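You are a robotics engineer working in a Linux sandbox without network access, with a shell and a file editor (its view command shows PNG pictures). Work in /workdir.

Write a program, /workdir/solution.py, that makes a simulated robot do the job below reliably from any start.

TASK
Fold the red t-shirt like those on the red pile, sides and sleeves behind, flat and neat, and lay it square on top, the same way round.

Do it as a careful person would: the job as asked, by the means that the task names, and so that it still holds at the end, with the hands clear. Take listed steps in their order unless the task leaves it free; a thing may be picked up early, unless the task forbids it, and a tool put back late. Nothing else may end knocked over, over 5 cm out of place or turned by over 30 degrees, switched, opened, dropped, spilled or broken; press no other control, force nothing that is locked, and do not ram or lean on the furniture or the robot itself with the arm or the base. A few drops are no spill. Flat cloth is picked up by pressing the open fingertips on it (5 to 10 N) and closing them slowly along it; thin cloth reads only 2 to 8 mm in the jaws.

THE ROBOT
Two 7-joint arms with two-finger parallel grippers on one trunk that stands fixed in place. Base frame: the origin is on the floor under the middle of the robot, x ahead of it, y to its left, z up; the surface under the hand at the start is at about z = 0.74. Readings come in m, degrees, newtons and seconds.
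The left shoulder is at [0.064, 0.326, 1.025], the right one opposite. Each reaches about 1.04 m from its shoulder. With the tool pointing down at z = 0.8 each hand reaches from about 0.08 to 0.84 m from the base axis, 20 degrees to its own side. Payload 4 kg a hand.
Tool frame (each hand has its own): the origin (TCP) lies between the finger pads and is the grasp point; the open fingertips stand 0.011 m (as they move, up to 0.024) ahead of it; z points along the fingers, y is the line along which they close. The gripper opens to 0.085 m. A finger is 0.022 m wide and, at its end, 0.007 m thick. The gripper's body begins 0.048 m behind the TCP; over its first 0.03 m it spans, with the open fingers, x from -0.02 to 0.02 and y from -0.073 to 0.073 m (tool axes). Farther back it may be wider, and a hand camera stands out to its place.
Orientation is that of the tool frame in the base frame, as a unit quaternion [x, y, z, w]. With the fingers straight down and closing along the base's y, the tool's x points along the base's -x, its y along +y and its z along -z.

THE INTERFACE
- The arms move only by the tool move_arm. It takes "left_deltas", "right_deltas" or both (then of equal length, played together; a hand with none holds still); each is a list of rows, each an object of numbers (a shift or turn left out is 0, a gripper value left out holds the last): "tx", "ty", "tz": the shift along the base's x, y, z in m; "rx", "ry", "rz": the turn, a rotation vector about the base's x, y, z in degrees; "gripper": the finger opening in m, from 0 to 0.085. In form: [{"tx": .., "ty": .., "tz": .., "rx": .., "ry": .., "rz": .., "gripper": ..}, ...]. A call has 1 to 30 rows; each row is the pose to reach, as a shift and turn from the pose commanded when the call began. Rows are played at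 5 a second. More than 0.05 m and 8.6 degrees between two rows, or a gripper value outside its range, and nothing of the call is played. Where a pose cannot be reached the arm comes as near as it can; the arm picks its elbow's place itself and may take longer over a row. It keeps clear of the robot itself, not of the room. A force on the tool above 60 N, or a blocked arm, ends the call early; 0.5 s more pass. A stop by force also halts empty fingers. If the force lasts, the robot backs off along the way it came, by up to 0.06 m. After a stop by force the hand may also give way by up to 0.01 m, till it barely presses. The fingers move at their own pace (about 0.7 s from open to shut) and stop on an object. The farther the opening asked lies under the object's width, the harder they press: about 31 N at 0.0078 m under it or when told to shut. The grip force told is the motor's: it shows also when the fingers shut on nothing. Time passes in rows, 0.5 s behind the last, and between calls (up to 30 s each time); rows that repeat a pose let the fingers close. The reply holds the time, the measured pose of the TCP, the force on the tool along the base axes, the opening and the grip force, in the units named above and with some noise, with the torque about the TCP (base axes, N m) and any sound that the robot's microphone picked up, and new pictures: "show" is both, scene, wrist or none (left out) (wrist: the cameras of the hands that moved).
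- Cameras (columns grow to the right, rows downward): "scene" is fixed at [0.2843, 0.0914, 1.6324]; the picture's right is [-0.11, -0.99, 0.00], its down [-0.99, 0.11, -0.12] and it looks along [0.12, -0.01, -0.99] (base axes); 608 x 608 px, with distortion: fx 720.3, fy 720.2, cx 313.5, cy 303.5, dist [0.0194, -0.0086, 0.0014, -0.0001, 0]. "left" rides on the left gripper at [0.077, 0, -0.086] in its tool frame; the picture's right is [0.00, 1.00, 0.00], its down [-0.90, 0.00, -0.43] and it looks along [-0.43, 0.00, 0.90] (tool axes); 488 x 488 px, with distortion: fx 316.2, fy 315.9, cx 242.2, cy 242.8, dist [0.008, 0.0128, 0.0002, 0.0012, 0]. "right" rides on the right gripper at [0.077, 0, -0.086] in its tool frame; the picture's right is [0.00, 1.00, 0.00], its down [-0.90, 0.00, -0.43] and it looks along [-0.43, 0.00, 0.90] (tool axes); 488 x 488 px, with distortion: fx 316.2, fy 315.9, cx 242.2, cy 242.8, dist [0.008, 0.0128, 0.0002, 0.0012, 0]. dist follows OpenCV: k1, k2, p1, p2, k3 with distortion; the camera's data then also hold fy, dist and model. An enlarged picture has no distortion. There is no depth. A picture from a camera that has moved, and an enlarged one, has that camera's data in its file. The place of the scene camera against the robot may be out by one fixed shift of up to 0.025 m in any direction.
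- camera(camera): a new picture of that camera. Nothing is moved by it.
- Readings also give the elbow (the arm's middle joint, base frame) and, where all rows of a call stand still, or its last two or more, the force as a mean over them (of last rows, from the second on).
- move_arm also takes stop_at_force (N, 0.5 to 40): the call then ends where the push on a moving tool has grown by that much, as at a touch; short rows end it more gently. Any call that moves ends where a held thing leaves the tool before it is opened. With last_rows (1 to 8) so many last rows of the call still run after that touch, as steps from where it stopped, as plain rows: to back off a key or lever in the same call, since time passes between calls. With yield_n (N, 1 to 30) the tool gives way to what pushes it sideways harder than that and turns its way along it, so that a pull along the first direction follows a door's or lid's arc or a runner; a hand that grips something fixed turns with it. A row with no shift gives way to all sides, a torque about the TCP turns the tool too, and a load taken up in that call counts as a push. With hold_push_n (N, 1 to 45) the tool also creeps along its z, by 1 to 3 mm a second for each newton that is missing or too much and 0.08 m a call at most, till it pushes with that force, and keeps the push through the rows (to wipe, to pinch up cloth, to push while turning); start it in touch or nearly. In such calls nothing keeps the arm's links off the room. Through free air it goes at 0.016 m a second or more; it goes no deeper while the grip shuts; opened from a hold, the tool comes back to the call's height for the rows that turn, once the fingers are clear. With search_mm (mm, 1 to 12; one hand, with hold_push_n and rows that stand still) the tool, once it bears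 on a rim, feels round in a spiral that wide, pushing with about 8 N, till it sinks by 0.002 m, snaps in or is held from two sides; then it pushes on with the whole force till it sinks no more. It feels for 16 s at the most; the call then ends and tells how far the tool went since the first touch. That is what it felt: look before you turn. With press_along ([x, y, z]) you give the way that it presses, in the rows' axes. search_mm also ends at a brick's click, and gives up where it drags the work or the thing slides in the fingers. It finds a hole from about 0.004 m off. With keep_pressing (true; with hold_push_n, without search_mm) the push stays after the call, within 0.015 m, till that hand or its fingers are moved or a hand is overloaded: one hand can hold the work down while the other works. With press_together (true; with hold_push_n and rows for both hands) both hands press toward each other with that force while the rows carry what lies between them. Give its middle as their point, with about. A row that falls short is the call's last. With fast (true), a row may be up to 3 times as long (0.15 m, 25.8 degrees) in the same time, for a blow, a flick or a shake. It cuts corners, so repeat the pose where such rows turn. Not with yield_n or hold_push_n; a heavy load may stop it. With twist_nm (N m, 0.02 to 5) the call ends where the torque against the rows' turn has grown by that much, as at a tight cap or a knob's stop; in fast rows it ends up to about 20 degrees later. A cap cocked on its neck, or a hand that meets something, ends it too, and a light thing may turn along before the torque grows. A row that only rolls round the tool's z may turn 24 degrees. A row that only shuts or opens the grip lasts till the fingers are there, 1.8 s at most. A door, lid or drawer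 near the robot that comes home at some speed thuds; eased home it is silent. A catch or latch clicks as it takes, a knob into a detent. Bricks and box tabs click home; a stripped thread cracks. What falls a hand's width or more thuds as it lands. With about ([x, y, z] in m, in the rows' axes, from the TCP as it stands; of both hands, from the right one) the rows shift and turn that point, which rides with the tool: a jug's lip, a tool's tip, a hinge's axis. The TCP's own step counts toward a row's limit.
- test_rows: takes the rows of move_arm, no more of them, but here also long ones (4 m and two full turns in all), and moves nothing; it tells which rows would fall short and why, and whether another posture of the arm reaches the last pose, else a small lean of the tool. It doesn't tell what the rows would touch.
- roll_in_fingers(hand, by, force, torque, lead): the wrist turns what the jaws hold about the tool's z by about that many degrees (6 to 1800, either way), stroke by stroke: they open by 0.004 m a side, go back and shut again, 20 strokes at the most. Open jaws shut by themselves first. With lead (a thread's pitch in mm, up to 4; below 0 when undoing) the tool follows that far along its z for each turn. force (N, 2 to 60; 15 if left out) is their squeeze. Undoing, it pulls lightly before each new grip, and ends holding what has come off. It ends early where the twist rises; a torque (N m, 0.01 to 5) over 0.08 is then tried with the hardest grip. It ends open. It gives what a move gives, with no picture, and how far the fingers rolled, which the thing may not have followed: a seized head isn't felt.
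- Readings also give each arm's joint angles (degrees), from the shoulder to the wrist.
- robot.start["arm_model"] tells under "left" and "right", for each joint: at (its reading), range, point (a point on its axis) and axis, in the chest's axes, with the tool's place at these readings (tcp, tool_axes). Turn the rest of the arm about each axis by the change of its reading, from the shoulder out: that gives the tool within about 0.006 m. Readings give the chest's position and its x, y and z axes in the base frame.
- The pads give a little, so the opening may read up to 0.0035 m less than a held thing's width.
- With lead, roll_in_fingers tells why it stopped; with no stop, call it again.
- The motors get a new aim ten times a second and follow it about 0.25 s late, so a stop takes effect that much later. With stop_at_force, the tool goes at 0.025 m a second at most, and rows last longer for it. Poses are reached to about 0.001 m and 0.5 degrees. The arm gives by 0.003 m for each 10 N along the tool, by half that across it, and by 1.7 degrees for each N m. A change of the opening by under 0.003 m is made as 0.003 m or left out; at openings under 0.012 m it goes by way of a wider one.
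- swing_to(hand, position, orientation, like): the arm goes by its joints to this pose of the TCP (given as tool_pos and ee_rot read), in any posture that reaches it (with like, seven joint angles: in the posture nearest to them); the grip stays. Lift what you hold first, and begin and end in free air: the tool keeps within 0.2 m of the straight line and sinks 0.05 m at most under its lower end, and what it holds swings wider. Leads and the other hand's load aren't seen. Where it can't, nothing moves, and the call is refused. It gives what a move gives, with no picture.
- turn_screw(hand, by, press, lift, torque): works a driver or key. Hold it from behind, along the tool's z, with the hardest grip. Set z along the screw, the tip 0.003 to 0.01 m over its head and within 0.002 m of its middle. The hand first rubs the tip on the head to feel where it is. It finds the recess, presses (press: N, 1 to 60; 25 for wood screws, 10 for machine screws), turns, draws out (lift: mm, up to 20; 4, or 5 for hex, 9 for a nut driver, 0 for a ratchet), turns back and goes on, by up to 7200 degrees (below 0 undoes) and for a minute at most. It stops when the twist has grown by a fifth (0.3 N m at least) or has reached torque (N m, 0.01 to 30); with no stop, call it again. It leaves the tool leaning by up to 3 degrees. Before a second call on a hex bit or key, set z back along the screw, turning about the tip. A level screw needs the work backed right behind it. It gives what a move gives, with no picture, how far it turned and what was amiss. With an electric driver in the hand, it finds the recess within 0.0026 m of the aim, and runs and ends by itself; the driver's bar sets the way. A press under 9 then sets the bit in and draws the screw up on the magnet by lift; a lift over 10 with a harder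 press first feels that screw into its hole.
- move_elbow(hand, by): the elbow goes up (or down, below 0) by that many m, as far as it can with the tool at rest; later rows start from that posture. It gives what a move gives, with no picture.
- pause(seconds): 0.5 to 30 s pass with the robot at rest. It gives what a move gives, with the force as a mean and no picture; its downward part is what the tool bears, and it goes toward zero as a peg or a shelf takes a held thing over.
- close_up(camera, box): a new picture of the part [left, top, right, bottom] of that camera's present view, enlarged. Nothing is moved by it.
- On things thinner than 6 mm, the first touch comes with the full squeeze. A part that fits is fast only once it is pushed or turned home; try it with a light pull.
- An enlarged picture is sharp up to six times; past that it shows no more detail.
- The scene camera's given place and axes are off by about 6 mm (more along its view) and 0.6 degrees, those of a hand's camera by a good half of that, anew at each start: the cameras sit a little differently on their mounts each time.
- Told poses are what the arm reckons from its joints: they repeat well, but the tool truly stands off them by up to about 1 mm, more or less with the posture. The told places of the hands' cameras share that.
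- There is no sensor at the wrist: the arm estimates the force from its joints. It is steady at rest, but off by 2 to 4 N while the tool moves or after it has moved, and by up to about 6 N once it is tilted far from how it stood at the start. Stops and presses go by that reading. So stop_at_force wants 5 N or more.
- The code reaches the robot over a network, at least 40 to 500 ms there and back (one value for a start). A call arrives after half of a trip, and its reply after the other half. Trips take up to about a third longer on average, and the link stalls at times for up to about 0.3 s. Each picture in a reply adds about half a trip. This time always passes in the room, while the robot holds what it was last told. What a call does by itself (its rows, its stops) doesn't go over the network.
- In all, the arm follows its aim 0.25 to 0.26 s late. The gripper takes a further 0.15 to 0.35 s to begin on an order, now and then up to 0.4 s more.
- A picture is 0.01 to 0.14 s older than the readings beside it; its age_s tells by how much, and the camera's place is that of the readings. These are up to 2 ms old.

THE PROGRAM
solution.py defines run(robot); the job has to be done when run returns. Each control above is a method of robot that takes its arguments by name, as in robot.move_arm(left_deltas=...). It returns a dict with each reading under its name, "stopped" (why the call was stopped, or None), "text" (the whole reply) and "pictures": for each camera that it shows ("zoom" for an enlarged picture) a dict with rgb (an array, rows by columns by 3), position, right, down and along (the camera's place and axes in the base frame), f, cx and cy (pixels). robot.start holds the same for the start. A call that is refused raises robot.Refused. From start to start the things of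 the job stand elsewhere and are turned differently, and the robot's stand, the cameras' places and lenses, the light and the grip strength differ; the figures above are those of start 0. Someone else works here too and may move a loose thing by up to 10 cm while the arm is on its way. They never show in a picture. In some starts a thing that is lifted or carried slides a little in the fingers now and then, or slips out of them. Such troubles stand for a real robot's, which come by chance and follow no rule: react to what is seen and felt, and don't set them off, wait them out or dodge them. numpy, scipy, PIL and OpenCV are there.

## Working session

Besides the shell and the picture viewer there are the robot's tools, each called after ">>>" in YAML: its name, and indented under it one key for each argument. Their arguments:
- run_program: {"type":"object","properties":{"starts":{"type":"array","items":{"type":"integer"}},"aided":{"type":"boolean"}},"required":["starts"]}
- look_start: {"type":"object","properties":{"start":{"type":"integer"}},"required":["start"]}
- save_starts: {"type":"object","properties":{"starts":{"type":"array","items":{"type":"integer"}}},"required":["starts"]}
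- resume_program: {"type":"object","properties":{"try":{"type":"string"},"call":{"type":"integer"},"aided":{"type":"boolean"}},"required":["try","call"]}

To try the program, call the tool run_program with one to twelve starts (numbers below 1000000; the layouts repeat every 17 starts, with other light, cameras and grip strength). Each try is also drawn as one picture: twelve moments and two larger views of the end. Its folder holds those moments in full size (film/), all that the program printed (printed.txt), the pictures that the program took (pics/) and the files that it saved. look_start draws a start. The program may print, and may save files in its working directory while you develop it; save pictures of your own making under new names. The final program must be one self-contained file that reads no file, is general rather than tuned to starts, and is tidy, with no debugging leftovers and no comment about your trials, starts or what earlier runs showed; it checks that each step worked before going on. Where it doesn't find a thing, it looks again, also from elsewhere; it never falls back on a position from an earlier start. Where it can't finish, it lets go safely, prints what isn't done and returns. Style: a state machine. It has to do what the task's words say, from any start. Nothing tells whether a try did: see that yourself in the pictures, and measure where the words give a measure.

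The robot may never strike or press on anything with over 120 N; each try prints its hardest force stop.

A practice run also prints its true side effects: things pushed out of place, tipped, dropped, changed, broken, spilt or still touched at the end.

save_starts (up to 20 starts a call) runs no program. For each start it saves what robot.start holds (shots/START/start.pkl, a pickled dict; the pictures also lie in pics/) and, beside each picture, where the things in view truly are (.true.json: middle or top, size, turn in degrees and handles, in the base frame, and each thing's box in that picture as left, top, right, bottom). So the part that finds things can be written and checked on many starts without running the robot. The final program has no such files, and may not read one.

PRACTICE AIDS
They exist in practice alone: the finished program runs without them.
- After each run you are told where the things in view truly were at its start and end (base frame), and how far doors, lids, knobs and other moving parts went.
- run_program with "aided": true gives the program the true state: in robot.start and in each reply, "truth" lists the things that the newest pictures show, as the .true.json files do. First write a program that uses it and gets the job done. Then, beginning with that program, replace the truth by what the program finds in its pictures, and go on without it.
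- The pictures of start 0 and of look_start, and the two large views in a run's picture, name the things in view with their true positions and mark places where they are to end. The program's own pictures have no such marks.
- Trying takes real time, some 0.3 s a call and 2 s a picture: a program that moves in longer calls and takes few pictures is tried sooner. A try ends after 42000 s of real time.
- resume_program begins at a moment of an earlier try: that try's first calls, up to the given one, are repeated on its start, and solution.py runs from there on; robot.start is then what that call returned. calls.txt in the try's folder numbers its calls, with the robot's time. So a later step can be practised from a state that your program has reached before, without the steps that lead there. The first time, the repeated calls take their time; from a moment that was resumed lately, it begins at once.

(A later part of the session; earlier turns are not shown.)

```bash
cd /workdir; cat src/c_see.py
```

```text
# ---------------------------------------------------------------- seeing

def redness(rgb):
    rgb = cv2.GaussianBlur(rgb.astype(np.float32), (0, 0), 0.7)
    return (rgb[..., 0] - rgb[..., 1]) / (rgb[..., 0] + rgb[..., 1] + 12)


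def project(picture, points):
    """Pixels of points in the base frame; far outside for those behind the camera."""
    offset = np.asarray(points) - np.asarray(picture["position"])
    depth = offset @ np.asarray(picture["along"])
    x = offset @ np.asarray(picture["right"]) / np.maximum(depth, 1e-3)
    y = offset @ np.asarray(picture["down"]) / np.maximum(depth, 1e-3)
    k = picture.get("dist")
    if k is not None:
        r2 = np.minimum(x * x + y * y, 2.0)
        scale = 1 + k[0] * r2 + k[1] * r2 * r2
        x, y = (x * scale + 2 * k[2] * x * y + k[3] * (r2 + 2 * x * x),
                y * scale + 2 * k[3] * x * y + k[2] * (r2 + 2 * y * y))
    pixels = np.stack([picture["f"] * x + picture["cx"],
                       picture.get("fy", picture["f"]) * y + picture["cy"]], -1)
    return np.where((depth > 0.02)[..., None], np.clip(pixels, -1e4, 1e4), -1e4)


def past_fingers(picture):
    """A weight for each pixel of a hand camera: none where the gripper is in the way."""
    rows, cols = picture["rgb"].shape[:2]
    x = np.abs(np.arange(cols) - picture["cx"])[None, :] / picture["f"]
    y = (np.arange(rows) - picture["cy"])[:, None] / picture["f"]
    gap = 0.29 - 4.0 * (OPEN - picture.get("opening", OPEN))
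    free = (y < 0.115) | ((x < gap) & (y < 0.52)) | (x > 0.52 + 1.1 * (y - 0.115))
    free[[0, -1], :] = False
    free[:, [0, -1]] = False
    return np.minimum(cv2.distanceTransform(free.astype(np.uint8), cv2.DIST_L2, 3) / 30, 1)


def disc(radius):
    size = 2 * max(int(round(radius)), 1) + 1
    return cv2.getStructuringElement(cv2.MORPH_ELLIPSE, (size, size))


class TopView:
    """Pictures of the hand cameras, laid together on a level plane at height z."""

    def __init__(self, pictures, z, low=(0.0, -1.3), high=(1.3, 1.3), cell=0.003):
        self.low, self.cell = np.array(low, float), cell
        self.xy = np.stack(np.meshgrid(*(np.arange(a, b, cell) for a, b in zip(low, high)),
                                       indexing="ij"), -1)
        points = np.dstack([self.xy, np.full(self.xy.shape[:2], z)])
        self.layers = []
        for picture in pictures:
            pixels = project(picture, points).astype(np.float32)
            planes = np.dstack([redness(picture["rgb"]), picture["rgb"].mean(2),
                                past_fingers(picture)]).astype(np.float32)
            red, grey, weight = cv2.split(cv2.remap(planes, pixels, None, cv2.INTER_LINEAR))
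            ray = points - np.asarray(picture["position"])
            weight = weight * (ray[..., 2] ** 2 / norm(ray) ** 3) ** 2
            self.layers.append((red, grey, weight))
        total = sum(weight for _, _, weight in self.layers)
        self.seen = total > 0
        self.red = sum(red * weight for red, _, weight in self.layers) / (total + 1e-12)
        self.grey = sum(grey * weight for _, grey, weight in self.layers) / (total + 1e-12)

    def sample(self, plane, points, order=1):
        index = (np.asarray(points, float) - self.low) / self.cell
        return ndimage.map_coordinates(np.asarray(plane, np.float32), np.moveaxis(index, -1, 0).reshape(2, -1),
                                       order=order).reshape(index.shape[:-1])

    def grow(self, mask, by):
        change = cv2.dilate if by > 0 else cv2.erode
        return change(mask.astype(np.uint8), disc(abs(by) / self.cell)) > 0

    def blobs(self, table=None, without=None, least=0.004):
        """The red things in view, largest first."""
        level = 0.28
        if table is not None:
            margin = table.margin(self.xy)
            level = np.where(margin > 0.012, 0.19, np.where(margin > -0.08, 0.29, 9))
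        red = self.red > level
        if without is not None:
            red &= ~without
        speck = 0.004 if table is None else self.cell
        red = self.grow(self.grow(red, -speck), speck)
        labels, count = ndimage.label(red)
        sizes = ndimage.sum(red, labels, range(1, count + 1)) * self.cell ** 2
        return [Blob(self, labels == k + 1) for k in np.argsort(-sizes) if sizes[k] > least]


class Blob:
    """One red thing in a top view, with the pale print on it."""

    def __init__(self, view, red):
        self.view = view
        self.mask = ndimage.binary_fill_holes(view.grow(view.grow(red, 0.006), -0.006) | red)
        self.points = view.xy[self.mask]
        self.area = len(self.points) * view.cell ** 2
        self.centre = self.points.mean(0)
        contours, _ = cv2.findContours(self.mask.astype(np.uint8), cv2.RETR_EXTERNAL, cv2.CHAIN_APPROX_NONE)
        self.outline = view.low + max(contours, key=len)[:, 0, ::-1] * view.cell
        inside = self.mask.astype(np.uint8)
        signed = cv2.distanceTransform(inside, cv2.DIST_L2, 5) - cv2.distanceTransform(1 - inside, cv2.DIST_L2, 5)
        self.signed = (signed - 0.5 * np.sign(signed)) * view.cell
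        self.whole = bool(view.seen[view.grow(self.mask, 0.01)].all())
        pale = (view.grow(self.mask, -0.008) & (view.red < 0.6 * np.median(view.red[red]))
                & (view.grey > 1.3 * np.median(view.grey[red])))
        self.print_points = view.xy[pale]
        self.print_area = len(self.print_points) * view.cell ** 2

    def mark(self, near):
        """The middle of the print that lies nearest, and the heading of its lines; None if there is none."""
        points = self.print_points
        for radius in (0.12, 0.09, 0.085):
            points = self.print_points[norm(self.print_points - near) < radius]
            if len(points) * self.view.cell ** 2 < 0.002:
                return None
            near = points.mean(0)
        return near, heading(np.linalg.eigh(np.cov(points.T))[1][:, 1])

    def tip(self, way):
        """The corner that reaches farthest along `way`, the way from it into the cloth, and
        whether the view ends there."""
        tip = self.outline[np.argmax(self.outline @ way)]
        inward = unit(self.points[norm(self.points - tip) < 0.04].mean(0) - tip)
        cut = self.view.sample(self.view.seen, tip + 0.008 * np.array([way, -inward])).min() < 0.5
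        return tip, inward, bool(cut)

    def sharpest(self, penalty):
        """The corner that stands out most, but for a `penalty` on the places of the outline."""
        size = 2 * int(0.03 / self.view.cell) + 1
        kernel = disc(size // 2).astype(np.float32)
        fill = self.view.sample(cv2.filter2D(self.mask.astype(np.float32), -1, kernel / kernel.sum()), self.outline)
        return self.outline[np.argmin(fill - 1.5 * norm(self.outline - self.centre) + penalty)]

    def grip_for(self, tip, opening):
        """Where to pinch this corner, and the way into the cloth, so that the fingers get no other cloth."""
        place = self.points[norm(self.points - tip) < 0.019].mean(0)
        inward = heading(self.points[norm(self.points - tip) < 0.03].mean(0) - tip)

        def foreign(angle):
            way = toward(angle)
            fingers = [place + 0.012 * way + side * (opening / 2 + 0.007) * left_of(way) for side in (1, -1)]
            return self.depth(fingers).max() + 1e-4 * abs(angle - inward)
        return place, toward(min(inward + np.arange(-30, 31, 5), key=foreign))

    def depth(self, points):
        """The distance of the points from the outline, positive inside."""
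        index = np.clip((np.asarray(points) - self.view.low) / self.view.cell, 0, np.array(self.mask.shape) - 1.001)
        return self.view.sample(self.signed, self.view.low + index * self.view.cell)

    def edge(self, start, way):
        """Where a ray from inside leaves the cloth."""
        points = start + np.arange(0, 0.8, 0.001)[:, None] * way
        inside = self.depth(points) > 0
        if not inside.any():
            raise Setback("the cloth is not where it was laid")
        first = inside.argmax()
        return points[first + np.append(inside[first:], False).argmin() - 1]


class Frame:
    """Axes on the table: `along` runs to the right and `back` away from the robot."""

    def __init__(self, corner, back):
        self.corner, self.back, self.along = corner, back, -left_of(back)

    def point(self, along, back):
        return self.corner + np.multiply.outer(along, self.along) + np.multiply.outer(back, self.back)

    def local(self, xy):
        offset = np.asarray(xy)[..., :2] - self.corner
        return offset @ self.along, offset @ self.back


class Table(Frame):
    """The table top, from its near left corner; its length is as much as was seen."""

    def __init__(self, corner, back, depth, length):
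        super().__init__(corner, back)
        self.depth, self.length = depth, length

    def margin(self, xy):
        along, back = self.local(xy)
        return np.minimum(along, np.minimum(back, self.depth - back))


def find_table(view, inside):
    """The table under the point `inside`, and whether its left end was seen."""
    edge = []
    for red, grey, weight in view.layers:
        seen = view.grow(weight > 0, -0.01) & ~view.grow(view.grow(red > 0.3, -0.006), 0.03)
        top = view.grow(view.grow((red < 0.11) & (grey > 95), -0.012), 0.012)
        edge.append(view.xy[seen & top & ~view.grow(top, -view.cell)])
    edge = np.concatenate(edge)
    best = (0, None, None)
    for angle in np.arange(-65, 65, 0.25):
        back = toward(angle)
        counts, bins = np.histogram(edge @ back, np.arange(0.1, max(inside @ back - 0.05, 0.15), 0.004))
        counts = np.convolve(counts, [1, 2, 1], "same")
        if counts.max() > best[0]:
            best = (counts.max(), back, bins[counts.argmax()] + 0.002)
    if best[0] * view.cell < 0.5:
        return None, False
    _, back, near = best
    along = -left_of(back)

    def first_edge(start, way, across):
        """How far from `start` the first straight step in brightness lies, and whether there is one."""
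        steps = np.arange(0, 1.4, view.cell)
        points = start + steps[:, None, None] * way + across[None, :, None] * left_of(way)
        strength = np.zeros(len(steps) - 4)
        seen_to = 0.0
        for red, grey, weight in view.layers:
            valid = view.sample(view.grow(weight > 0, -0.01) & ~view.grow(red > 0.3, 0.02), points) > 0.9
            value = np.log(view.sample(grey, points) + 10)
            change = np.where(valid[4:] & valid[:-4], value[4:] - value[:-4], np.nan)
            enough = np.isfinite(change).sum(1) > 0.4 * len(across)
            if enough.any():
                low, high = np.nanpercentile(change[enough], [25, 75], axis=1)
                strength[enough] = np.maximum(strength[enough], np.maximum(low, -high))
                seen_to = max(seen_to, steps[2:-2][enough].max())
        found = np.flatnonzero(strength > 0.05)
        if not len(found):
            return seen_to, False
        return steps[2 + found[0] + strength[found[0]:found[0] + 5].argmax()], True

    foot = inside + (near - inside @ back) * back
    across = np.arange(-0.22, 0.22, 0.01)
    depth = 0.5 + first_edge(foot + 0.5 * back - 0.15 * along, back, across)[0]
    to_left, left_seen = first_edge(foot + 0.33 * back, -along, across)
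    to_right = first_edge(foot + 0.33 * back, along, across)[0]
    return Table(foot - to_left * along, back, depth, to_left + to_right), left_seen


class Packet:
    """A folded shirt seen from above: its middle, the way to its collar and its size."""

    def __init__(self, centre, up, width, length):
        self.centre, self.up, self.width, self.length = np.array(centre), np.array(up), width, length
        self.side = left_of(self.up)

    def point(self, up, side):
        return self.centre + up * self.up + side * self.side

    def local(self, xy):
        offset = np.asarray(xy)[..., :2] - self.centre
        return offset @ self.up, offset @ self.side

    def corners(self):
        return np.array([self.point(u * self.length / 2, s * self.width / 2)
                         for u, s in ((1, 1), (1, -1), (-1, -1), (-1, 1))])

    def distance(self, xy):
        """From its edge, negative inside."""
        up, side = self.local(xy)
        up, side = np.abs(up) - self.length / 2, np.abs(side) - self.width / 2
        return np.hypot(np.maximum(up, 0), np.maximum(side, 0)) + np.minimum(np.maximum(up, side), 0)

    def moved(self, by, turn=0.0):
        return Packet(self.centre + by, toward(heading(self.up) + turn), self.width, self.length)

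    def offset(self, goal):
        return norm(self.corners() - goal.corners()).max()


def fit_packet(blob, up=None):
    """The rectangle along the blob's sides and fold that ends at the collar's points. Unless
    `up` says roughly where the collar is, it is at the end whose edge is the more jagged."""
    centre, size, angle = cv2.minAreaRect(blob.outline.astype(np.float32))
    if (size[0] < size[1]) if up is None else abs(toward(angle) @ up) < 0.7:
        size, angle = size[::-1], angle + 90
    packet = Packet(centre, toward(angle), size[1], size[0])
    along, across = packet.local(blob.outline)
    roughness = []
    for end in (1, -1):
        rim = (end * along > packet.length / 2 - 0.045) & (np.abs(across) < 0.4 * packet.width)
        curve = np.polyfit(across[rim], along[rim], 2) if rim.sum() > 10 else [0]
        roughness.append(np.std(along[rim] - np.polyval(curve, across[rim])) if rim.any() else 0)
    if roughness[1] > roughness[0] if up is None else packet.up @ up < 0:
        angle, along = angle + 180, -along
    body = blob.outline[along < packet.length / 2 - 0.06]

    def build(p):
        top = np.array(centre) + size[0] * toward(angle) / 2
        way = toward(p[0])
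        return Packet(top + p[1] * left_of(way) - p[3] / 2 * way, way, p[2], p[3])

    packet = build(optimize.least_squares(lambda p: build(p).distance(body), [angle, 0, size[1], size[0]],
                                          loss="soft_l1", f_scale=0.003, x_scale=[100, 1, 1, 1]).x)
    along, across = packet.local(blob.outline)
    points = [along[(np.abs(sign * across - 0.07) < 0.05)].max(initial=0) for sign in (1, -1)]
    extra = np.mean(points) - packet.length / 2
    packet = Packet(packet.point(extra / 2, 0), packet.up, packet.width, packet.length + extra)
    packet.misfit = float(np.mean(np.abs(packet.distance(body))))
    return packet


def along_line(*corners):
    return np.concatenate([np.linspace(a, b, max(round(norm(np.subtract(b, a)) / 0.014), 1), endpoint=False)
                           for a, b in zip(corners, corners[1:])])


class Pattern:
    """One half of the flat shirt, laid somewhere on the table. Its places are given from the
    middle of the hem, out to the side and up to the collar."""

    HEM, ARMPIT, CUFF, SLEEVE = (0.252, 0.0), (0.25, 0.423), (0.293, 0.408), (0.368, 0.527)
    SHOULDER, NECK, PRINT = (0.206, 0.628), (0.075, 0.688), 0.475
    COLLAR = along_line((-0.097, 0.672), (-0.075, 0.688), (-0.04, 0.674), (0.0, 0.67), (0.04, 0.674), NECK, (0.097, 0.672))
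    TOP = np.concatenate([COLLAR, COLLAR, along_line((0.097, 0.672), SHOULDER, (0.28, 0.582))])
    ARM = along_line((0.28, 0.582), SLEEVE, CUFF, ARMPIT, (0.25, 0.3))
    FOOT = along_line((-0.06, 0.0), HEM, (0.25, 0.38))
    BODY = np.array([(out, up) for out in (0.02, 0.1, 0.18) for up in np.arange(0.3, 0.62, 0.06)])

    def __init__(self, origin, angle, mirror):
        self.origin, self.angle, self.mirror = np.array(origin), angle, mirror
        self.up = toward(angle)
        self.out = mirror * left_of(self.up)

    def point(self, place):
        return self.origin + np.asarray(place) @ np.array([self.out, self.up])

    def misfit(self, blob, rim, shifts=np.zeros(2)):
        """The mean distance of this part of the pattern's edge from the outline."""
        return np.minimum(np.abs(blob.depth(self.point(rim) + shifts[..., None, :])), 0.02).mean(-1)

    def uncovered(self, blob, places, shifts=np.zeros(2)):
        return np.clip(-blob.depth(self.point(places) + shifts[..., None, :]), 0, 0.02).mean(-1)

    def refined(self, blob, rim):
        pivot = rim.mean(0)

        def build(p):
            turned = Pattern((0, 0), self.angle + np.degrees(p[2] / 0.2), self.mirror)
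            return Pattern(self.point(pivot) + p[:2] - turned.point(pivot), turned.angle, self.mirror)

        def residual(p):
            return np.append(blob.depth(build(p).point(rim)), 0.1 * p)

        return build(optimize.least_squares(residual, np.zeros(3), loss="cauchy", f_scale=0.005, max_nfev=25,
                                            jac=lambda p: optimize.approx_fprime(p, residual, 0.001)).x)


class Side:
    """One side of the shirt as it lies: `top` is the pattern fitted to its collar and shoulder,
    `corner` that of its hem."""

    def __init__(self, blob, top):
        self.top = top
        expected = top.point(Pattern.HEM)
        near = blob.outline[norm(blob.outline - expected) < 0.2]
        self.corner, self.open_hem = None, False
        self.doubt = (top.misfit(blob, Pattern.TOP) + 0.3 * top.misfit(blob, Pattern.ARM)
                      + top.uncovered(blob, Pattern.BODY))
        if not len(near):
            self.doubt += 0.02
            return
        self.corner = near[np.argmax(near @ (0.5 * top.out - top.up))]
        self.doubt += 0.03 * norm(self.corner - expected)
        offsets = np.array([(out, up) for out in np.arange(-0.04, 0.07, 0.01) for up in np.arange(-0.06, 0.04, 0.01)])
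        guesses = []
        for angle in top.angle + np.arange(-40, 41, 4):
            foot = Pattern((0, 0), angle, top.mirror)
            shifts = self.corner - foot.point(Pattern.HEM - offsets)
            misfit = foot.misfit(blob, Pattern.FOOT, shifts) + foot.uncovered(blob, [(0.2, 0.05), (0.1, 0.05)], shifts)
            guesses.append((misfit.min(), Pattern(shifts[misfit.argmin()], angle, top.mirror)))
        foot = min(guesses, key=lambda guess: guess[0])[1].refined(blob, Pattern.FOOT)
        self.open_hem = foot.misfit(blob, Pattern.FOOT) < 0.0032


def find_sides(blob):
    """The places where a side of the pattern fits the blob's outline, the surest first."""
    anchors = blob.outline[::max(int(0.006 / blob.view.cell), 1)]
    guesses = []
    for mirror in (1, -1):
        for angle in range(0, 360, 4):
            top = Pattern((0, 0), angle, mirror)
            shifts = anchors - top.point(Pattern.NECK)
            misfit = (top.misfit(blob, Pattern.TOP, shifts) + 0.3 * top.misfit(blob, Pattern.ARM[::2], shifts)
                      + top.uncovered(blob, Pattern.BODY[::2], shifts))
            guesses.append((misfit.min(), Pattern(shifts[misfit.argmin()], angle, mirror)))
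    tops = []
    for _, top in sorted(guesses, key=lambda guess: guess[0]):
        if len(tops) < 5 and all(t.mirror != top.mirror or norm(t.point(t.NECK) - top.point(t.NECK)) > 0.04 for t in tops):
            tops.append(top)
    return sorted((Side(blob, top.refined(blob, Pattern.TOP)) for top in tops), key=lambda side: side.doubt)
```

```bash
cd /workdir; cat src/d_cell.py
```

```text
# ---------------------------------------------------------------- skills

class Bench:
    """The work place as far as it is known, and what the hands can do there."""

    def __init__(self, robot):
        self.arms = Arms(robot)
        self.level = 0.74
        self.table = None
        self.pile = None
        self.spot = None
        self.twist = {}

    def above(self, xy, height):
        return at(xy, self.level + height)

    def room(self, xy):
        """The distance from the table's edges and from the pile."""
        return np.minimum(self.table.margin(xy), self.pile.distance(xy))

    def places(self, step=0.015):
        along, back = np.meshgrid(np.arange(0.0, 1.4, step), np.arange(0.0, self.table.depth, step))
        return self.table.point(along.ravel(), back.ravel())

    def beyond(self, hand, xy, radius, inner=0.28):
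        """How far the places lie outside the region in which that hand works with ease."""
        arm = self.arms[hand]
        r, offset = arm.radius(xy), xy - arm.shoulder[:2]
        across = offset[..., 1] * (-1 if hand == "left" else 1)
        limits = [r - radius, inner - r, np.minimum(inner - 0.01 - xy[..., 0], 0.6 - np.abs(xy[..., 1])),
                  0.24 * across - 0.97 * offset[..., 0], self.table.local(xy)[1] - self.table.depth + 0.1]
        return np.maximum(limits, 0).sum(0)

    def aside(self, hand):
        """A pose out of the other hand's way."""
        arm = self.arms[hand]
        pos = self.above(arm.shoulder[:2] + ([0.42, 0.08] if hand == "left" else [0.3, -0.32]), 0.45)
        return Pose(pos, arm.yaw_for(pos), OPEN, lean=10)

    def go(self, ways, step=0.09, **options):
        """A move that has to arrive, with everything still in the hands that were to keep it."""
        holding = [hand for hand in HANDS if self.arms.holds(hand)]
        stop = self.arms.move(ways, step, **options)
        for hand in holding:
            if self.arms.pose[hand].grip == 0 and not self.arms.holds(hand):
                raise Setback(f"the cloth slipped out of the {hand} hand")
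        if stop and "stop_at_force" not in options:
            raise Stuck(stop)
        return stop

    @staticmethod
    def through(*stations):
        """The ways of the hands through stations, each of which has a pose for every hand."""
        return {hand: [station[hand] for station in stations] for hand in stations[0]}

    def look(self, targets, height=0.52, **others):
        """Pictures of places on the table, one for each hand named."""
        poses = {hand: self.arms[hand].overlook(xy, self.level + height, self.level) for hand, xy in targets.items()}
        self.go({**poses, **others}, step=0.12, show="wrist")
        return self.arms.pictures(targets)

    def cloth(self, pictures, near, reach=0.5, height=0.003, cell=0.003):
        """The shirt, or its part around `near`, as these pictures show it."""
        view = TopView(pictures, self.level + height, near - reach, near + reach, cell)
        blobs = view.blobs(self.table, self.pile.distance(view.xy) < 0.02, least=0.0006)
        if not blobs:
            raise Setback("no cloth in view")
        return min(blobs, key=lambda blob: norm(blob.points - near).min() - 2 * blob.area)

    def pinch_pose(self, hand, xy, inward, opening, yaw=None, avoid=None):
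        """The pose at which both fingertips touch the table around xy. They close across `inward` as
        nearly as the arm's reach and the points to `avoid` allow, the hand turned about as `yaw`."""
        arm = self.arms[hand]
        near = arm.yaw_for(xy) if yaw is None else yaw
        wish = near + wrap(heading(inward) - near, 180)
        turns, leans = (grid.ravel() for grid in np.meshgrid(np.arange(-90, 91, 3.0), np.arange(-50, 51, 1.0)))
        middle = arm.yaw_for(xy)
        yaws = np.clip(wish + turns, middle - 160, middle + 160)
        tilts = leans[:, None] * toward(yaws).T
        pos = self.above(xy, finger_reach(opening))
        strain = arm.strain(pos, tilts)
        cost = np.abs(yaws - wish) + 1.2 * np.abs(leans) + 1e5 * strain
        if avoid is not None:
            wrists = pos - arm.hand * pointing(tilts)
            cost += 2000 * np.maximum(0.8 * CLEAR - norm(wrists[:, None] - avoid).min(1), 0)
        best = np.argmin(cost)
        if strain[best] > 0.005:
            raise Setback("the cloth lies out of reach")
        lean = np.radians(abs(leans[best]))
        back = finger_reach(opening) * np.sin(lean) - min(0.057 * lean, 0.008)
        pos = self.above(xy - back * unit(tilts[best]), finger_reach(opening) * np.cos(lean) + 0.011 * np.sin(lean))
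        return Pose(pos, yaws[best], opening, tilt=tilts[best])

    def closing(self, hand, rows):
        """Poses that shut the fingers with their tips at one height."""
        start = self.arms.pose[hand]
        grips = [*np.linspace(start.grip, 0, rows + 1)[1:], 0, 0]
        return [start.raised(finger_reach(grip) - finger_reach(start.grip) - 0.002 + 0.0006 * (k % 2)).but(grip=grip)
                for k, grip in enumerate(grips)]

    def pinch(self, places, thick=0.002, least=0.0014):
        """Presses the open fingertips on the cloth and shuts them slowly along it. `places` holds for
        each hand the point, the way in which the cloth is to leave the fingers, their opening and,
        if it matters, the hand's yaw. The cloth in the jaws has to read `least` at least."""
        arms = self.arms
        poses, avoid = {}, None
        for hand in sorted(places, key=lambda hand: -arms[hand].radius(places[hand][0])):
            poses[hand] = self.pinch_pose(hand, *places[hand], avoid=avoid)
            avoid = arms[hand].skeleton(poses[hand])
            self.twist[hand] = poses[hand].yaw - heading(places[hand][1])
        self.go({hand: [pose.raised(thick + 0.05), pose.raised(thick + 0.012)] for hand, pose in poses.items()},
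                step=[0.09, 0.04])
        for hand, pose in poses.items():
            if not self.go({hand: pose.raised(-0.014)}, 0.005, stop_at_force=6):
                raise Setback("the fingers did not meet the table")
        rows = int(np.ceil(max(pose.grip for pose in poses.values()) / 0.01))
        self.go({hand: self.closing(hand, rows) for hand in places}, step=0.04, rest=2)
        stalled = [hand for hand in places if arms.reading[hand + "_grip_force"] < 5]
        if stalled:
            arms.move(self.lift(stalled, 0.003), rest=2)
        if not all(arms.holds(hand) and arms.width(hand) > least for hand in places):
            self.release(places)
            raise Missed("the fingers pinched too little")

    def pinch_tip(self, hand, tip, way):
        """Looks closely at a corner of the cloth that points along `way`, and pinches it."""
        for _ in range(3):
            pose = self.pinch_pose(hand, tip, way, OPEN)
            self.go({hand: pose.but(pos=pose.pos - 0.13 * self.arms[hand].orientation(pose).apply([0, 0, 1]))},
                    show="wrist")
            blob = self.cloth(self.arms.pictures([hand]), tip, reach=0.14, height=0.006, cell=0.0015)
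            tip, inward, cut = blob.tip(way)
            if not cut:
                return self.pinch({hand: (tip + 0.022 * inward, inward, 0.04)}, thick=0.004)
        raise Setback("the corner is not where it was seen")

    def release(self, hands, opening=0.035, rise=0.1):
        """Opens the fingers where they are and draws them back off the cloth."""
        ways = {}
        for hand in hands:
            pose = self.arms.pose[hand]
            away = unit([0, 0, 1] - self.arms.rot(hand).apply([0, 0, 1])) * (pose.pos[2] < self.level + 0.3)
            ways[hand] = [pose.but(pos=pose.pos + way * away, grip=opening)
                          for way in (0.001, 0.002, 0.003, 0.005, 0.025, rise)]
        self.go(ways, step=[0.04] * 5 + [0.08])

    def lift(self, hands, height=0.04):
        return {hand: self.arms.pose[hand].raised(height) for hand in hands}

    def holding(self, hand, xy, height, yaw, lean=0.0):
        """The pose in which the fingertips hold cloth at this place."""
        arm = self.arms[hand]
        pose = Pose(self.above(xy, height + 0.018), arm.yaw_for(xy, yaw), lean=lean)
        return pose.but(pos=self.above(xy, height) - arm.fingertips(pose))

    def yaw_along(self, hand, pull):
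        """The yaw at which the cloth in this hand leaves it along `pull`."""
        now = self.arms.pose[hand].yaw
        return now + wrap(heading(pull) + self.twist[hand] - now)

    def carrying(self, hand, xy, height, pull):
        return self.holding(hand, xy, height, self.yaw_along(hand, pull))

    def apart(self, places):
        """Poses for both hands, each with its place, height and yaw. The one that is nearer to its
        shoulder leans as far as it needs to keep clear of the other arm."""
        near = min(HANDS, key=lambda hand: self.arms[hand].radius(places[hand][0]))
        far = {other(near): self.holding(other(near), *places[other(near)])}
        choices = [{**far, near: self.holding(near, *places[near], lean)} for lean in range(0, 41, 8)]
        return max(choices, key=lambda poses: min(self.arms.gap(poses), CLEAR))

    def turning_yaw(self, hand, start, stations, across, turn):
        """The yaw for a pinch that closes across `across`, from which the hand can turn with the cloth
        and go to the stations with its camera clear of what is below."""
        arm = self.arms[hand]
        tilt = arm.easy_tilt(Pose(self.above(stations[-1], 0.05)))

        def cost(yaw):
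            return (abs(arm.yaw_for(start, yaw) - yaw) + max(tilt @ toward(yaw + turn) - 10, 0)
                    + sum(abs(arm.yaw_for(xy, yaw + turn) - yaw - turn) for xy in stations)
                    + 0.01 * abs(yaw + turn / 2 - arm.yaw_for(start)))
        return min(heading(across) + 180 * np.arange(-1, 4), key=cost)

    def crossing(self, left, right):
        """How far two hands at these places get under each other's arms."""
        depth = 0
        for hand, own, far, sign in (("right", right, left, 1), ("left", left, right, -1)):
            shoulder = self.arms[other(hand)].shoulder[:2]
            arm, offset = far - shoulder, own - shoulder
            aside = sign * (arm[..., 1] * offset[..., 0] - arm[..., 0] * offset[..., 1]) / norm(arm)
            depth = depth + np.maximum(0.12 - aside, 0) * (norm(offset) < norm(arm) + 0.1)
        return depth

    def pushing(self, xy, lean):
        """The pose that holds the right hand's open fingertips just over the table at xy, side by side
        along the pile. The fingers point to the pile's left by `lean`, or as the arm's reach needs."""
        pile = self.pile
        leans, cants = (grid.ravel() for grid in np.meshgrid(np.arange(-50, 41.0), np.arange(-20, 21.0)))
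        tilts = cants[:, None] * pile.up + leans[:, None] * pile.side
        reach = finger_reach(OPEN)
        strain = self.arms["right"].strain(self.above(xy, reach + 0.008), tilts)
        best = np.argmin(np.abs(leans - lean) + 3 * np.abs(cants) + 1e5 * strain)
        tilt = np.radians(tilts[best])
        height = 0.004 + reach * np.cos(norm(tilt)) + 0.011 * abs(tilt @ pile.side) + 0.05 * abs(tilt @ pile.up)
        return Pose(self.above(xy - reach * tilt, height), heading(pile.side), OPEN, tilt=tilts[best])

    def push_pile(self, shift, lean):
        """Slides the pile sideways by its lowest edge, with the fingers leant under its top by `lean`."""
        pile = self.pile
        way = unit(shift)
        touch = pile.centre - way * (pile.width / 2 + 0.016) / max(abs(way @ pile.side), 0.7)
        poses = [self.pushing(touch + run * way, lean * np.sign(way @ pile.side)) for run in np.linspace(-0.04, norm(shift), 6)]
        end = poses[-1].but(pos=poses[-1].pos - at(0.03 * way, 0))
        self.go({"right": [poses[0].raised(0.16), *poses, end, end.raised(0.14)], "left": self.aside("left")},
                step=[0.1, 0.045] + [0.025] * 6 + [0.07])
        self.pile = pile.moved(shift)

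    def between(self, left, right):
        """Poses of both hands that hold cloth between them, each at its place and height."""
        along = right[0] - left[0]
        return self.apart({"left": (*left, self.yaw_along("left", along)), "right": (*right, self.yaw_along("right", -along))})

    def abreast(self, middle, along, span, height):
        """The same at one height; `along` runs from the left hand to the right one."""
        return self.between((middle - span / 2 * along, height), (middle + span / 2 * along, height))

    def held(self):
        """The way from the left hand's pinch to the right one's."""
        return self.arms.grasp("right") - self.arms.grasp("left")

    def span(self):
        return norm(self.held())

    def tension(self):
        """How hard the cloth between the hands pulls them together."""
        way = unit(self.arms.pos("right") - self.arms.pos("left"))
        return float((self.arms.force("left") - self.arms.force("right")) @ way / 2)

    def plan_lane(self, way, span, hang, reach):
        """Where to lay cloth that hangs from both hands, moving away from the robot (`way` 1) or
        toward it (-1). Gives a frame at the middle of the held edge and how far the hands can travel."""
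        ends = dict(zip(HANDS, (-span / 2, span / 2)))
        overhang = {"left": 0.03, "right": 0.085}
        origins = self.places()
        plans = []
        for angle in range(-60, 61, 5):
            lanes = Frame(origins, toward(heading(self.table.back) + angle))
            cost = 0.0004 * abs(angle) + 1.5 * np.maximum(0.03 - self.room(lanes.point(0, -way * hang)), 0)
            for hand, end in ends.items():
                for into, radius, inner, weight in ((0, reach, 0.28, 2), (0.29, 0.72, 0.28, 1), (hang - 0.08, 0.9, 0.22, 2),
                                                    (hang, 0.9, 0.22, 0.5), (hang / 2, 0, 0.28, 0.02)):
                    cost += weight * self.beyond(hand, lanes.point(end, -way * into), radius, inner)
                for extra, into in ((0.02, 0), (overhang[hand], 0.2), (overhang[hand] / 2, 0.4)):
                    cost += 3 * np.maximum(0.025 - self.room(lanes.point(end + np.sign(end) * extra, -way * into)), 0)
            if span < 0.65:
                far, near = (lanes.point(0, -way * into) for into in (-0.01, 0.45)[::int(way)])
                cost += 2 * (self.beyond("left", far, 0.84) + self.beyond("right", near, 0.8) + self.crossing(far, near))
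            cost += 3 * np.maximum(span / 2 + 0.1 - (self.pile.centre - origins) @ lanes.along, 0)
            plans.append((cost.min(), Frame(origins[cost.argmin()], lanes.back)))
        lane = min(plans, key=lambda plan: plan[0])[1]
        travels = np.arange(hang, 0.3, -0.01)
        excess = sum(self.beyond(hand, lane.point(end + 0 * travels, -way * travels), 0.92, 0.22) for hand, end in ends.items())
        return lane, travels[np.argmin(excess)]

    def hang_and_lay(self, way, span, hang, reach=0.85, drop=0.035):
        """Lifts the cloth by the two pinches, spreads it and lays it down so that it trails
        behind the hands."""
        lane, travel = self.plan_lane(way, span, hang, reach)
        self.spot = lane.point(0, -way * 0.22)

        def poses(into, height, span):
            return self.abreast(lane.point(0, -way * into), lane.along, span, height - 0.018)
        safe = min(span, max(self.span() + 0.01, span - 0.12))
        self.go(self.through(self.lift(HANDS), poses(travel, hang, safe)), step=[0.04, 0.075], rest=2 * (safe == span))
        for _ in range(2):
            if self.span() > span - 0.003 or not self.go(poses(travel, hang, span), 0.01, stop_at_force=6):
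                break
            if self.tension() > 3.5:
                break
        span = self.span() - np.clip((self.tension() - 4) / 400, 0, 0.03)
        self.go(self.through(poses(travel - 0.03, hang - 0.03, span), poses(min(travel - 0.04, 0.4), 0.41, span),
                             poses(0.04, drop + 0.025, span), poses(0, drop, span - 0.02)), step=0.055)
        self.release(HANDS)
```

```bash
cd /workdir; sed -n 1,420p src/e_job.py
```

```text
# ---------------------------------------------------------------- the job

PILE_TOP = 0.039
PACKET_TOP = 0.06


class Job(Bench):
    """The states of the job; each one does its step and names the next."""

    def __init__(self, robot):
        super().__init__(robot)
        self.home = None            # where the pile belongs
        self.berth = None           # where it stands while the shirt is spread
        self.pile_mark = None       # the place and slant of its print
        self.print_area = None
        self.first = None           # the hand that the shirt hangs from
        self.by_corner = False      # whether that hand holds one of its corners
        self.fresh = True
        self.laid = None            # how the shirt was laid down last
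        self.way = -1
        self.piece = None           # where it lies folded in half
        self.turn = 0.0
        self.offset = 0.0
        self.fault = None

    # ---- finding things

    def survey(self):
        arms = self.arms
        sides = {"left": 0.36, "right": -0.36}
        for hand, y in sides.items():
            arms.swing(hand, Pose((0.4, y, 1.3), yaw=180, lean=20))
        pictures = []
        for x, lean in ((0.38, 12), (0.62, 35)):
            self.go({h: Pose((x, y, 1.3), 180, OPEN, lean) for h, y in sides.items()}, show="wrist")
            pictures += arms.pictures(HANDS)
        further = [("right", (0.4, -0.8)), ("right", (0.75, -0.7)), ("right", (0.2, -0.8)), ("left", (0.5, 0.0))]
        for _ in range(7):
            view = TopView(pictures, self.level, cell=0.004)
            blobs = view.blobs()
            cut = [blob.centre for blob in blobs[:2] if not blob.whole]
            if len(blobs) >= 2 and not cut:
                pile, shirt = sorted(blobs[:2], key=lambda blob: fit_packet(blob).misfit)
                self.table, left_seen = find_table(view, shirt.centre)
                if left_seen:
                    self.spot = shirt.centre
                    self.measure_pile(fit_packet(pile).centre)
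                    return self.make_room
                if self.table:
                    cut = [self.table.point(-0.05, 0.3)]
            if not cut and not further:
                break
            hand, place = ("left" if cut[0][1] > 0 else "right", cut[0]) if cut else further.pop(0)
            pictures += self.look({hand: np.array(place)})
        raise GiveUp("the table, the shirt and the pile were not all found")

    def look_at_pile(self, centre):
        return self.look({"right": centre}, height=0.45, left=self.aside("left"))

    def measure_pile(self, near):
        pictures = self.look_at_pile(near)
        blobs = TopView(pictures, self.level + 0.03, near - 0.36, near + 0.36, 0.002).blobs(self.table)
        if not blobs:
            raise Setback("the pile is not where it was")
        blob = min(blobs, key=lambda blob: norm(blob.centre - near))
        self.pile = self.home = self.berth = fit_packet(blob)
        self.print_area = blob.print_area
        self.pile_mark = self.mark_on_pile(pictures, PILE_TOP)

    def mark_on_pile(self, pictures, height, place=(-0.02, 0.0)):
        """Where the topmost print on the pile is, in the pile's axes, how it is turned and its height."""
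        near = self.pile.point(*place)
        blobs = TopView(pictures, self.level + height, near - 0.3, near + 0.3, 0.002).blobs(self.table)
        mark = blobs[0].mark(near) if blobs else None
        if mark is None:
            raise Setback("no print is in view on the pile")
        return np.array(self.pile.local(mark[0])), wrap(mark[1] - heading(self.pile.side), 180), height

    def track_pile(self, mark):
        """Finds the pile anew by the print that it bore at `mark`."""
        place, slant, height = mark
        now, turn, _ = self.mark_on_pile(self.look_at_pile(self.pile.centre), height, place)
        turned = self.pile.moved(0, turn - slant)
        self.pile = turned.moved(self.pile.point(*now) - turned.point(*place))
        self.note("pile", self.pile.centre.round(3), round(heading(self.pile.up) - 90, 1))

    def slide_pile(self, goal, mark, lean=0):
        """Slides the pile to this place, stretch by stretch, and checks where it has got to."""
        for _ in range(4):
            shift = goal - self.pile.centre
            if abs(shift @ self.pile.side) < 0.022:
                break
            way = toward(heading(self.pile.side) + np.clip(wrap(heading(shift) - heading(self.pile.side), 180), -35, 35))
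            self.push_pile(way * (shift @ way) / np.ceil(norm(shift) / 0.33), lean)
            self.track_pile(mark)

    def make_room(self):
        """Slides the pile to the right if it stands where the shirt has to be spread."""
        shift = min(self.pile.centre[1] + 0.27, self.table.length - 0.01 - self.table.local(self.pile.corners())[0].max())
        if shift > 0.12:
            self.slide_pile(self.pile.centre + shift * self.table.along, self.pile_mark)
            self.berth = self.pile
        return self.take_corner

    # ---- spreading the shirt

    def take_corner(self):
        """One hand takes the corner that stands out most from the crumpled shirt."""
        hand = "left" if self.beyond("left", self.spot, 0.86) == 0 else "right"
        pictures = self.look({hand: self.spot}, height=0.42, **{other(hand): self.aside(other(hand))})
        heap = self.cloth(pictures, self.spot, height=0.006, cell=0.002)
        hidden = heap.view.sample(heap.view.grow(heap.view.seen, -0.015), heap.outline) < 0.5
        tip = heap.sharpest(5 * np.maximum(self.beyond(hand, heap.outline, 0.82) - 0.08, 0) + hidden
                            + (self.table.margin(heap.outline) < 0.01) + (self.pile.distance(heap.outline) < 0.04))
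        self.pinch({hand: (*heap.grip_for(tip, 0.032), 0.032)}, thick=0.008)
        self.first, self.by_corner, self.fresh = hand, self.fresh, False
        return self.take_opposite

    def take_opposite(self):
        """Hangs the shirt from one hand and lays out its lower end; the other hand takes the tip."""
        first, second = self.first, other(self.first)
        plans, tails = [], self.places()
        for angle in range(-45, 46, 15):
            way = toward(heading(self.table.along) + angle) * (-1 if first == "left" else 1)
            cost = (3 * self.beyond(first, tails, 0.76) + 3 * self.beyond(second, tails + 0.12 * way, 0.6)
                    + 3 * self.beyond(first, tails + 0.54 * way, 0.8) + 4 * np.maximum(0.14 - self.room(tails), 0)
                    + 4 * np.maximum(0.05 - self.room(tails + 0.54 * way), 0)
                    + 0.1 * norm(tails + 0.2 * way - [0.45, 0]) + 0.002 * abs(angle))
            plans.append((cost.min(), tails[cost.argmin()], way))
        _, tail, way = min(plans, key=lambda plan: plan[0])
        self.spot = tail + 0.2 * way
        self.go({first: [self.arms.pose[first].raised(0.1 * (self.arms.pos(first)[2] < self.level + 0.3)),
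                         self.carrying(first, tail, 0.812, -way)]}, step=[0.05, 0.09], rest=2)
        self.go({first: self.carrying(first, tail + 0.54 * way, 0.282, -way)}, step=0.06)
        guess = tail + 0.1 * way
        strip = self.cloth(self.look({second: guess}, height=0.33), guess, reach=0.3)
        self.pinch_tip(second, strip.tip(-way)[0], -way)
        if self.by_corner:
            self.way = -1
            return self.lay_diagonal
        self.release([first])
        self.go({first: self.aside(first)})
        self.first, self.by_corner = second, True
        return self.take_opposite

    def lay_diagonal(self):
        """Held by opposite corners and laid down, the shirt shows its collar and one whole side."""
        self.hang_and_lay(self.way, 0.68, 0.56, reach=0.76, drop=0.07)
        self.laid = "diagonal"
        return self.inspect

    def overview(self, backs=(0.16, -0.16), height=0.003):
        """The whole shirt, from several places above it."""
        pictures = []
        for _ in range(3):
            for back in backs:
                middle = self.spot + back * self.table.back
                pictures += self.look({"left": middle - 0.2 * self.table.along,
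                                       "right": middle + 0.2 * self.table.along}, 0.48)
            shirt = self.cloth(pictures, self.spot, reach=0.65, height=height)
            self.spot = shirt.centre
            if shirt.whole:
                break
        self.arms.settle()
        return shirt

    def sides(self, shirt):
        sides = find_sides(shirt) if shirt.area > 0.12 else []
        return [side for side in sides if side.doubt < (0.014 if side.open_hem else 0.0108)]

    def inspect(self):
        """Looks how the shirt lies, and takes it by what lies open."""
        shirt = self.overview()
        sides = self.sides(shirt)
        face_up = shirt.print_area > 0.0005
        if self.laid == "diagonal" and self.way < 0 and not (sides and face_up):
            tips = [shirt.tip(way) for way in (-self.table.along, self.table.along)]
            self.pinch({hand: (tip + 0.02 * inward, inward, 0.04) for hand, (tip, inward, _) in zip(HANDS, tips)}, thick=0.004)
            self.way = 1
            return self.lay_diagonal
        if not sides:
            return self.take_corner
        line = self.half_line(shirt, sides[0].top)
        if line:
            self.take_half_line(*line)
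            return self.fold_in_half
        side = min(sides, key=lambda side: side.doubt + 0.001 * side.top.out @ self.table.back + 0.002 * (not side.open_hem))
        top = side.top
        shoulder = shirt.edge(top.point((0.2, 0.56)), top.up) - 0.024 * top.up
        hem = side.corner + 0.02 * unit(shirt.points[norm(shirt.points - side.corner) < 0.04].mean(0) - side.corner)
        left, right = sorted((hem, shoulder), key=heading, reverse=True)
        self.pinch({"left": (left, right - left, 0.05), "right": (right, left - right, 0.05)})
        self.way = np.sign(top.out @ left_of(right - left)) * (1 if face_up or self.laid == "side" else -1)
        self.laid = "side"
        return self.lay_by_side

    def lay_by_side(self):
        """Held by the shoulder and the hem's corner of one side, the shirt is laid flat, face up."""
        self.hang_and_lay(self.way, 0.62, 0.6)
        return self.inspect

    # ---- the cross fold

    def half_line(self, shirt, top):
        """Where the line of the cross fold meets the shirt's two edges, and the way to the collar;
        None unless the shirt lies flat with its face up."""
        if shirt.area < 0.275 or shirt.print_area < 0.6 * self.print_area:
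            return None
        corners = []
        for sign in (1, -1):
            near = shirt.outline[norm(shirt.outline - top.point((sign * Pattern.HEM[0], 0))) < 0.12]
            if not len(near):
                return None
            corners.append(near[np.argmax(near @ (0.7 * sign * top.out - top.up))])
        neck = top.point((0, Pattern.NECK[1]))
        spine = neck - np.mean(corners, 0)
        up = unit(top.up + unit(spine))
        ends = [shirt.edge(neck - self.half * up, way) for way in (left_of(up), -left_of(up))]
        widths = norm(ends[0] - ends[1]), norm(corners[0] - corners[1])
        bend = wrap(heading(spine) - top.angle)
        self.note("half line", round(norm(spine), 3), round(bend, 1), np.round(widths, 3), np.round(ends, 3).tolist())
        return (ends, up) if 0.63 < norm(spine) < 0.73 and abs(bend) < 8 and min(widths) > 0.41 else None

    def over_pile(self, pile, offset, span, side, height, turn):
        """Where the hands hold the side fold: left of the pile's middle, over its top and turned against it."""
        middle, up = pile.point(offset, side), toward(heading(pile.up) + turn)
        return [(middle + sign * span / 2 * up, PILE_TOP + height) for sign in (1, -1)]

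    def working_place(self):
        """The nearest place to which the pile can be slid so that both hands reach all over it."""
        places = [self.berth.moved(shift * unit(-self.table.along - inward * self.table.back))
                  for shift in (0, *np.arange(0.04, 0.6, 0.01)) for inward in (0, 0.1, 0.2)]

        def cost(pile):
            spare = min(self.arms["left"].spare(self.above(*self.over_pile(pile, -0.03, 0.27, *station)[0]))
                        for station in self.lay_right)
            return (10 * max(0.008 - spare, 0) + norm(pile.centre - self.berth.centre)
                    + 10 * max(0.04 - self.table.margin(pile.corners()).min(), 0) * (pile is not places[0])
                    + 10 * max(0.29 - self.arms["right"].radius(pile.point(-0.15, 0.14)), 0))
        return min(places, key=cost)

    def plan_half(self, side):
        """Where to lay the shirt folded in half: a frame at the middle of the fold that looks to the
        collar. The left hand holds the shirt's left edge if `side` is 1, its right edge if -1."""
        pile = self.working_place()
        origins = self.places()
        rim = np.array([(-0.24, 0.3), (-0.24, -0.015), (0.245, -0.015), (0.245, 0.3), (0.08, 0.355), (-0.08, 0.355)])
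        plans = []
        for angle in range(-40, 131, 5):
            frames = Frame(origins, toward(heading(self.table.back) + angle))
            cost = 0.0
            for up, radius, weight in ((0, 0.85, 1), (0.33, 0.88, 2)):
                left, right = frames.point(-0.23 * side, up), frames.point(0.23 * side, up)
                cost += weight * (self.beyond("left", left, radius) + self.beyond("right", right, radius) + self.crossing(left, right))
            left, right = frames.point(-0.155, 0.275), frames.point(-0.145, 0.01)
            cost += 2 * (self.beyond("left", left, 0.72) + self.beyond("right", right, 0.72)) + self.crossing(left, right)
            cost += 6 * np.maximum(0.04 - np.minimum(self.table.margin(left), self.table.margin(right)), 0)
            cost += 2 * sum(np.maximum(0.02 - self.table.margin(frames.point(*place)), 0) for place in rim)
            gap = np.min([pile.distance(frames.point(*place)) for place in along_line(*rim, rim[0])[::5]], 0)
            cost += 8 * np.maximum(0.035 - gap, 0) + 0.5 * np.maximum(0.02 - pile.distance(frames.point(0.32, 0.2)), 0)
            cost += 3 * np.maximum(0.25 - (pile.centre - frames.point(0, 0.18)) @ self.table.along, 0)
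            cost += 0.02 * norm(frames.point(0, 0.18) - self.spot) + 0.0001 * abs(angle - 45 * (1 - side))
            plans.append((cost.min(), Frame(origins[cost.argmin()], frames.back)))
        self.note("half plan", round(min(plan[0] for plan in plans), 3))
        return min(plans, key=lambda plan: plan[0])[1]

    def take_half_line(self, ends, up):
        right, left = sorted(ends, key=lambda xy: xy @ self.table.back + 0.5 * heading(xy) / 180)
        along = unit(right - left)
        side = np.sign(left_of(along) @ up)
        self.piece = self.plan_half(side)
        self.turn = wrap(heading(side * self.piece.along) + 90) - wrap(heading(along) + 90)
        places = {}
        for hand, end, sign in (("left", left, 1), ("right", right, -1)):
            stations = [self.piece.point(-sign * side * 0.23, up) for up in (0.33, 0)]
            xy, inward = end + 0.02 * sign * along, sign * along
            places[hand] = xy, inward, 0.05, self.turning_yaw(hand, xy, stations, inward, self.turn)
        self.pinch(places)

    def climb(self, goal, height, stretch):
        """Stations that lift what both hands hold off the table, turn it and take it to this place."""
        middle, span = self.arms.grasp("left") + self.held() / 2, self.span() + stretch
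        steps = ((0, 0, 0.17), (0.12, 0.05, 0.53), (0.35, 0.22, 0.9), (0.6, 0.45, 1), (0.82, 0.72, 1), (1, 1, 1))
        return [self.abreast(middle + way * (goal - middle), toward(heading(self.held()) + share * self.turn), span, lift * height)
                for way, share, lift in steps]

    def fold_in_half(self):
        """Lifts the shirt by the line of its cross fold and lays it down with the collar's half on top."""
        piece = self.piece
        self.laid = None
        self.spot = piece.point(0, 0.18)
        self.go(self.through(*self.climb(piece.point(0, 0.34), 0.415, 0.015)), step=0.06, rest=2)
        along, span = unit(self.held()), self.span()
        self.go(self.through(*(self.abreast(piece.point(0, up), along, span - slack, height) for up, height, slack in
                               ((0.31, 0.335, 0), (0.04, 0.043, 0), (0, 0.018, 0.015)))), step=0.05)
        self.release(HANDS)
        return self.fetch_pile

    def measure_half(self):
        """The shirt folded in half: its outline, and the packet that its side folds will make."""
        shirt = self.overview(backs=(0.06, -0.1), height=0.006)
        mark = shirt.mark(self.piece.point(0, 0.16))
        if mark is None:
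            raise Setback("the shirt folded in half does not show its print")
        up = self.piece.back
        across = np.linspace(-0.17, 0.17, 9)
        for _ in range(2):
            fold = np.array([shirt.edge(mark[0] + side * left_of(up) - 0.08 * up, -up) for side in across])
            slope, foot = np.polyfit(across, fold, 1)
            up = -left_of(unit(slope))
        bow = norm(fold - foot - across[:, None] * slope).max()
        top = Pattern(mark[0] - Pattern.PRINT * up, heading(up), 1).refined(shirt, Pattern.COLLAR)
        neck = top.point((0, Pattern.NECK[1]))
        self.note("half", round(heading(up)), bow.round(3), top.misfit(shirt, Pattern.COLLAR).round(4), np.round([(neck - foot) @ up, (neck - foot) @ left_of(up)], 3),
                  np.round([(shirt.edge(top.point((side, 0.55)), up) - foot) @ up for side in (0.2, 0.14, 0.07, -0.07, -0.14, -0.2)], 3),
                  np.round([norm(shirt.edge(foot + 0.04 * up, way) - foot - 0.04 * up) for way in (left_of(up), -left_of(up))], 3))
        if top.misfit(shirt, Pattern.COLLAR) > 0.006:
            neck = foot + 0.365 * up
        return shirt, Packet((neck + foot) / 2, unit(neck - foot), self.pile.width, norm(neck - foot))

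    # ---- the side folds, made on the pile

    def fetch_pile(self):
        """Slides the pile to where both hands reach over it, if they do not where it stands."""
        self.measure_half()
        self.track_pile(self.pile_mark)
        moved = self.pile.centre - self.berth.centre
        if norm(moved) > 0.04:
            self.home, self.berth = self.home.moved(moved), self.pile
        self.slide_pile(self.working_place().centre, self.pile_mark)
        return self.take_side_line

    def take_side_line(self):
        """Takes both ends of the line of the left side's fold, with all the layers."""
        shirt, packet = self.measure_half()
        up = packet.up
        top = shirt.edge(packet.point(0, self.fold[0]), up) - self.inset * up
        bottom = shirt.edge(packet.point(0, self.fold[1]), -up) + 0.022 * up
        self.turn = wrap(heading(self.pile.up) + self.lay_right[0][2] - heading(top - bottom))
        places = {}
        for hand, xy, sign, opening in (("left", top, 1, 0.075), ("right", bottom, -1, 0.05)):
            stations = [self.pile.point(sign * 0.14, side) for side in (-0.14, 0.14)]
            places[hand] = xy, sign * (bottom - top), opening, self.turning_yaw(hand, xy, stations, up, self.turn)
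        self.pinch(places, thick=0.006, least=0.005)
        self.offset = packet.local(self.arms.grasp("left") + self.held() / 2)[0]
        return self.lay_on_pile

    def lay_on_pile(self):
        """The shirt hangs from its left fold. Its lower end is laid on the pile to the right and the
        rest back over it to the left, so that both sides end up behind."""
        span = self.span()

        def stations(path, stretch):
            return [self.between(*self.over_pile(self.pile, self.offset, span + stretch, *station)) for station in path]
        self.go(self.through(*self.climb(self.pile.point(self.offset, 0.17), PILE_TOP + 0.5, 0.008)), step=0.06, rest=2)
        self.go(self.through(*stations(self.lay_right, 0.008)), step=0.04)
        self.go(self.through(*stations(self.lay_left[:-1], 0.008), *stations(self.lay_left[-1:], 0)), step=0.035)
        self.release(HANDS, 0.045)
        return self.check_packet

    def check_packet(self):
        pile = self.pile
        pictures = self.look_at_pile(pile.centre)
        self.keep(pictures, pile.centre)
        for xy in (pile.point(0.1, -0.1), pile.point(-0.1, 0.05)):
            self.look({"right": xy}, height=0.3)
        self.top_mark = self.mark_on_pile(pictures, PACKET_TOP)
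        self.note("packet", self.top_mark[0].round(3), round(self.top_mark[1], 1))
        return self.return_pile

    def return_pile(self):
        """Slides the pile back to where it stood."""
        self.slide_pile(self.home.centre, self.top_mark, lean=25)
        return None

    def recover(self, state, setback):
        """The state from which to go on after a setback."""
        arms = self.arms
        if isinstance(setback, Missed):
            return state
        holding = [hand for hand in HANDS if arms.holds(hand)]
        self.laid = None
        if len(holding) == 1 and not isinstance(setback, Stuck):
            self.first, self.by_corner = holding[0], self.by_corner and state == self.take_opposite
            free = other(self.first)
            self.go({free: [arms.pose[free].raised(0.08).but(grip=OPEN), self.aside(free)]})
            return self.take_opposite
        self.release(HANDS)
        if isinstance(setback, Stuck):
            for hand in HANDS:
                arms.swing(hand, self.aside(hand))
        return self.inspect
```

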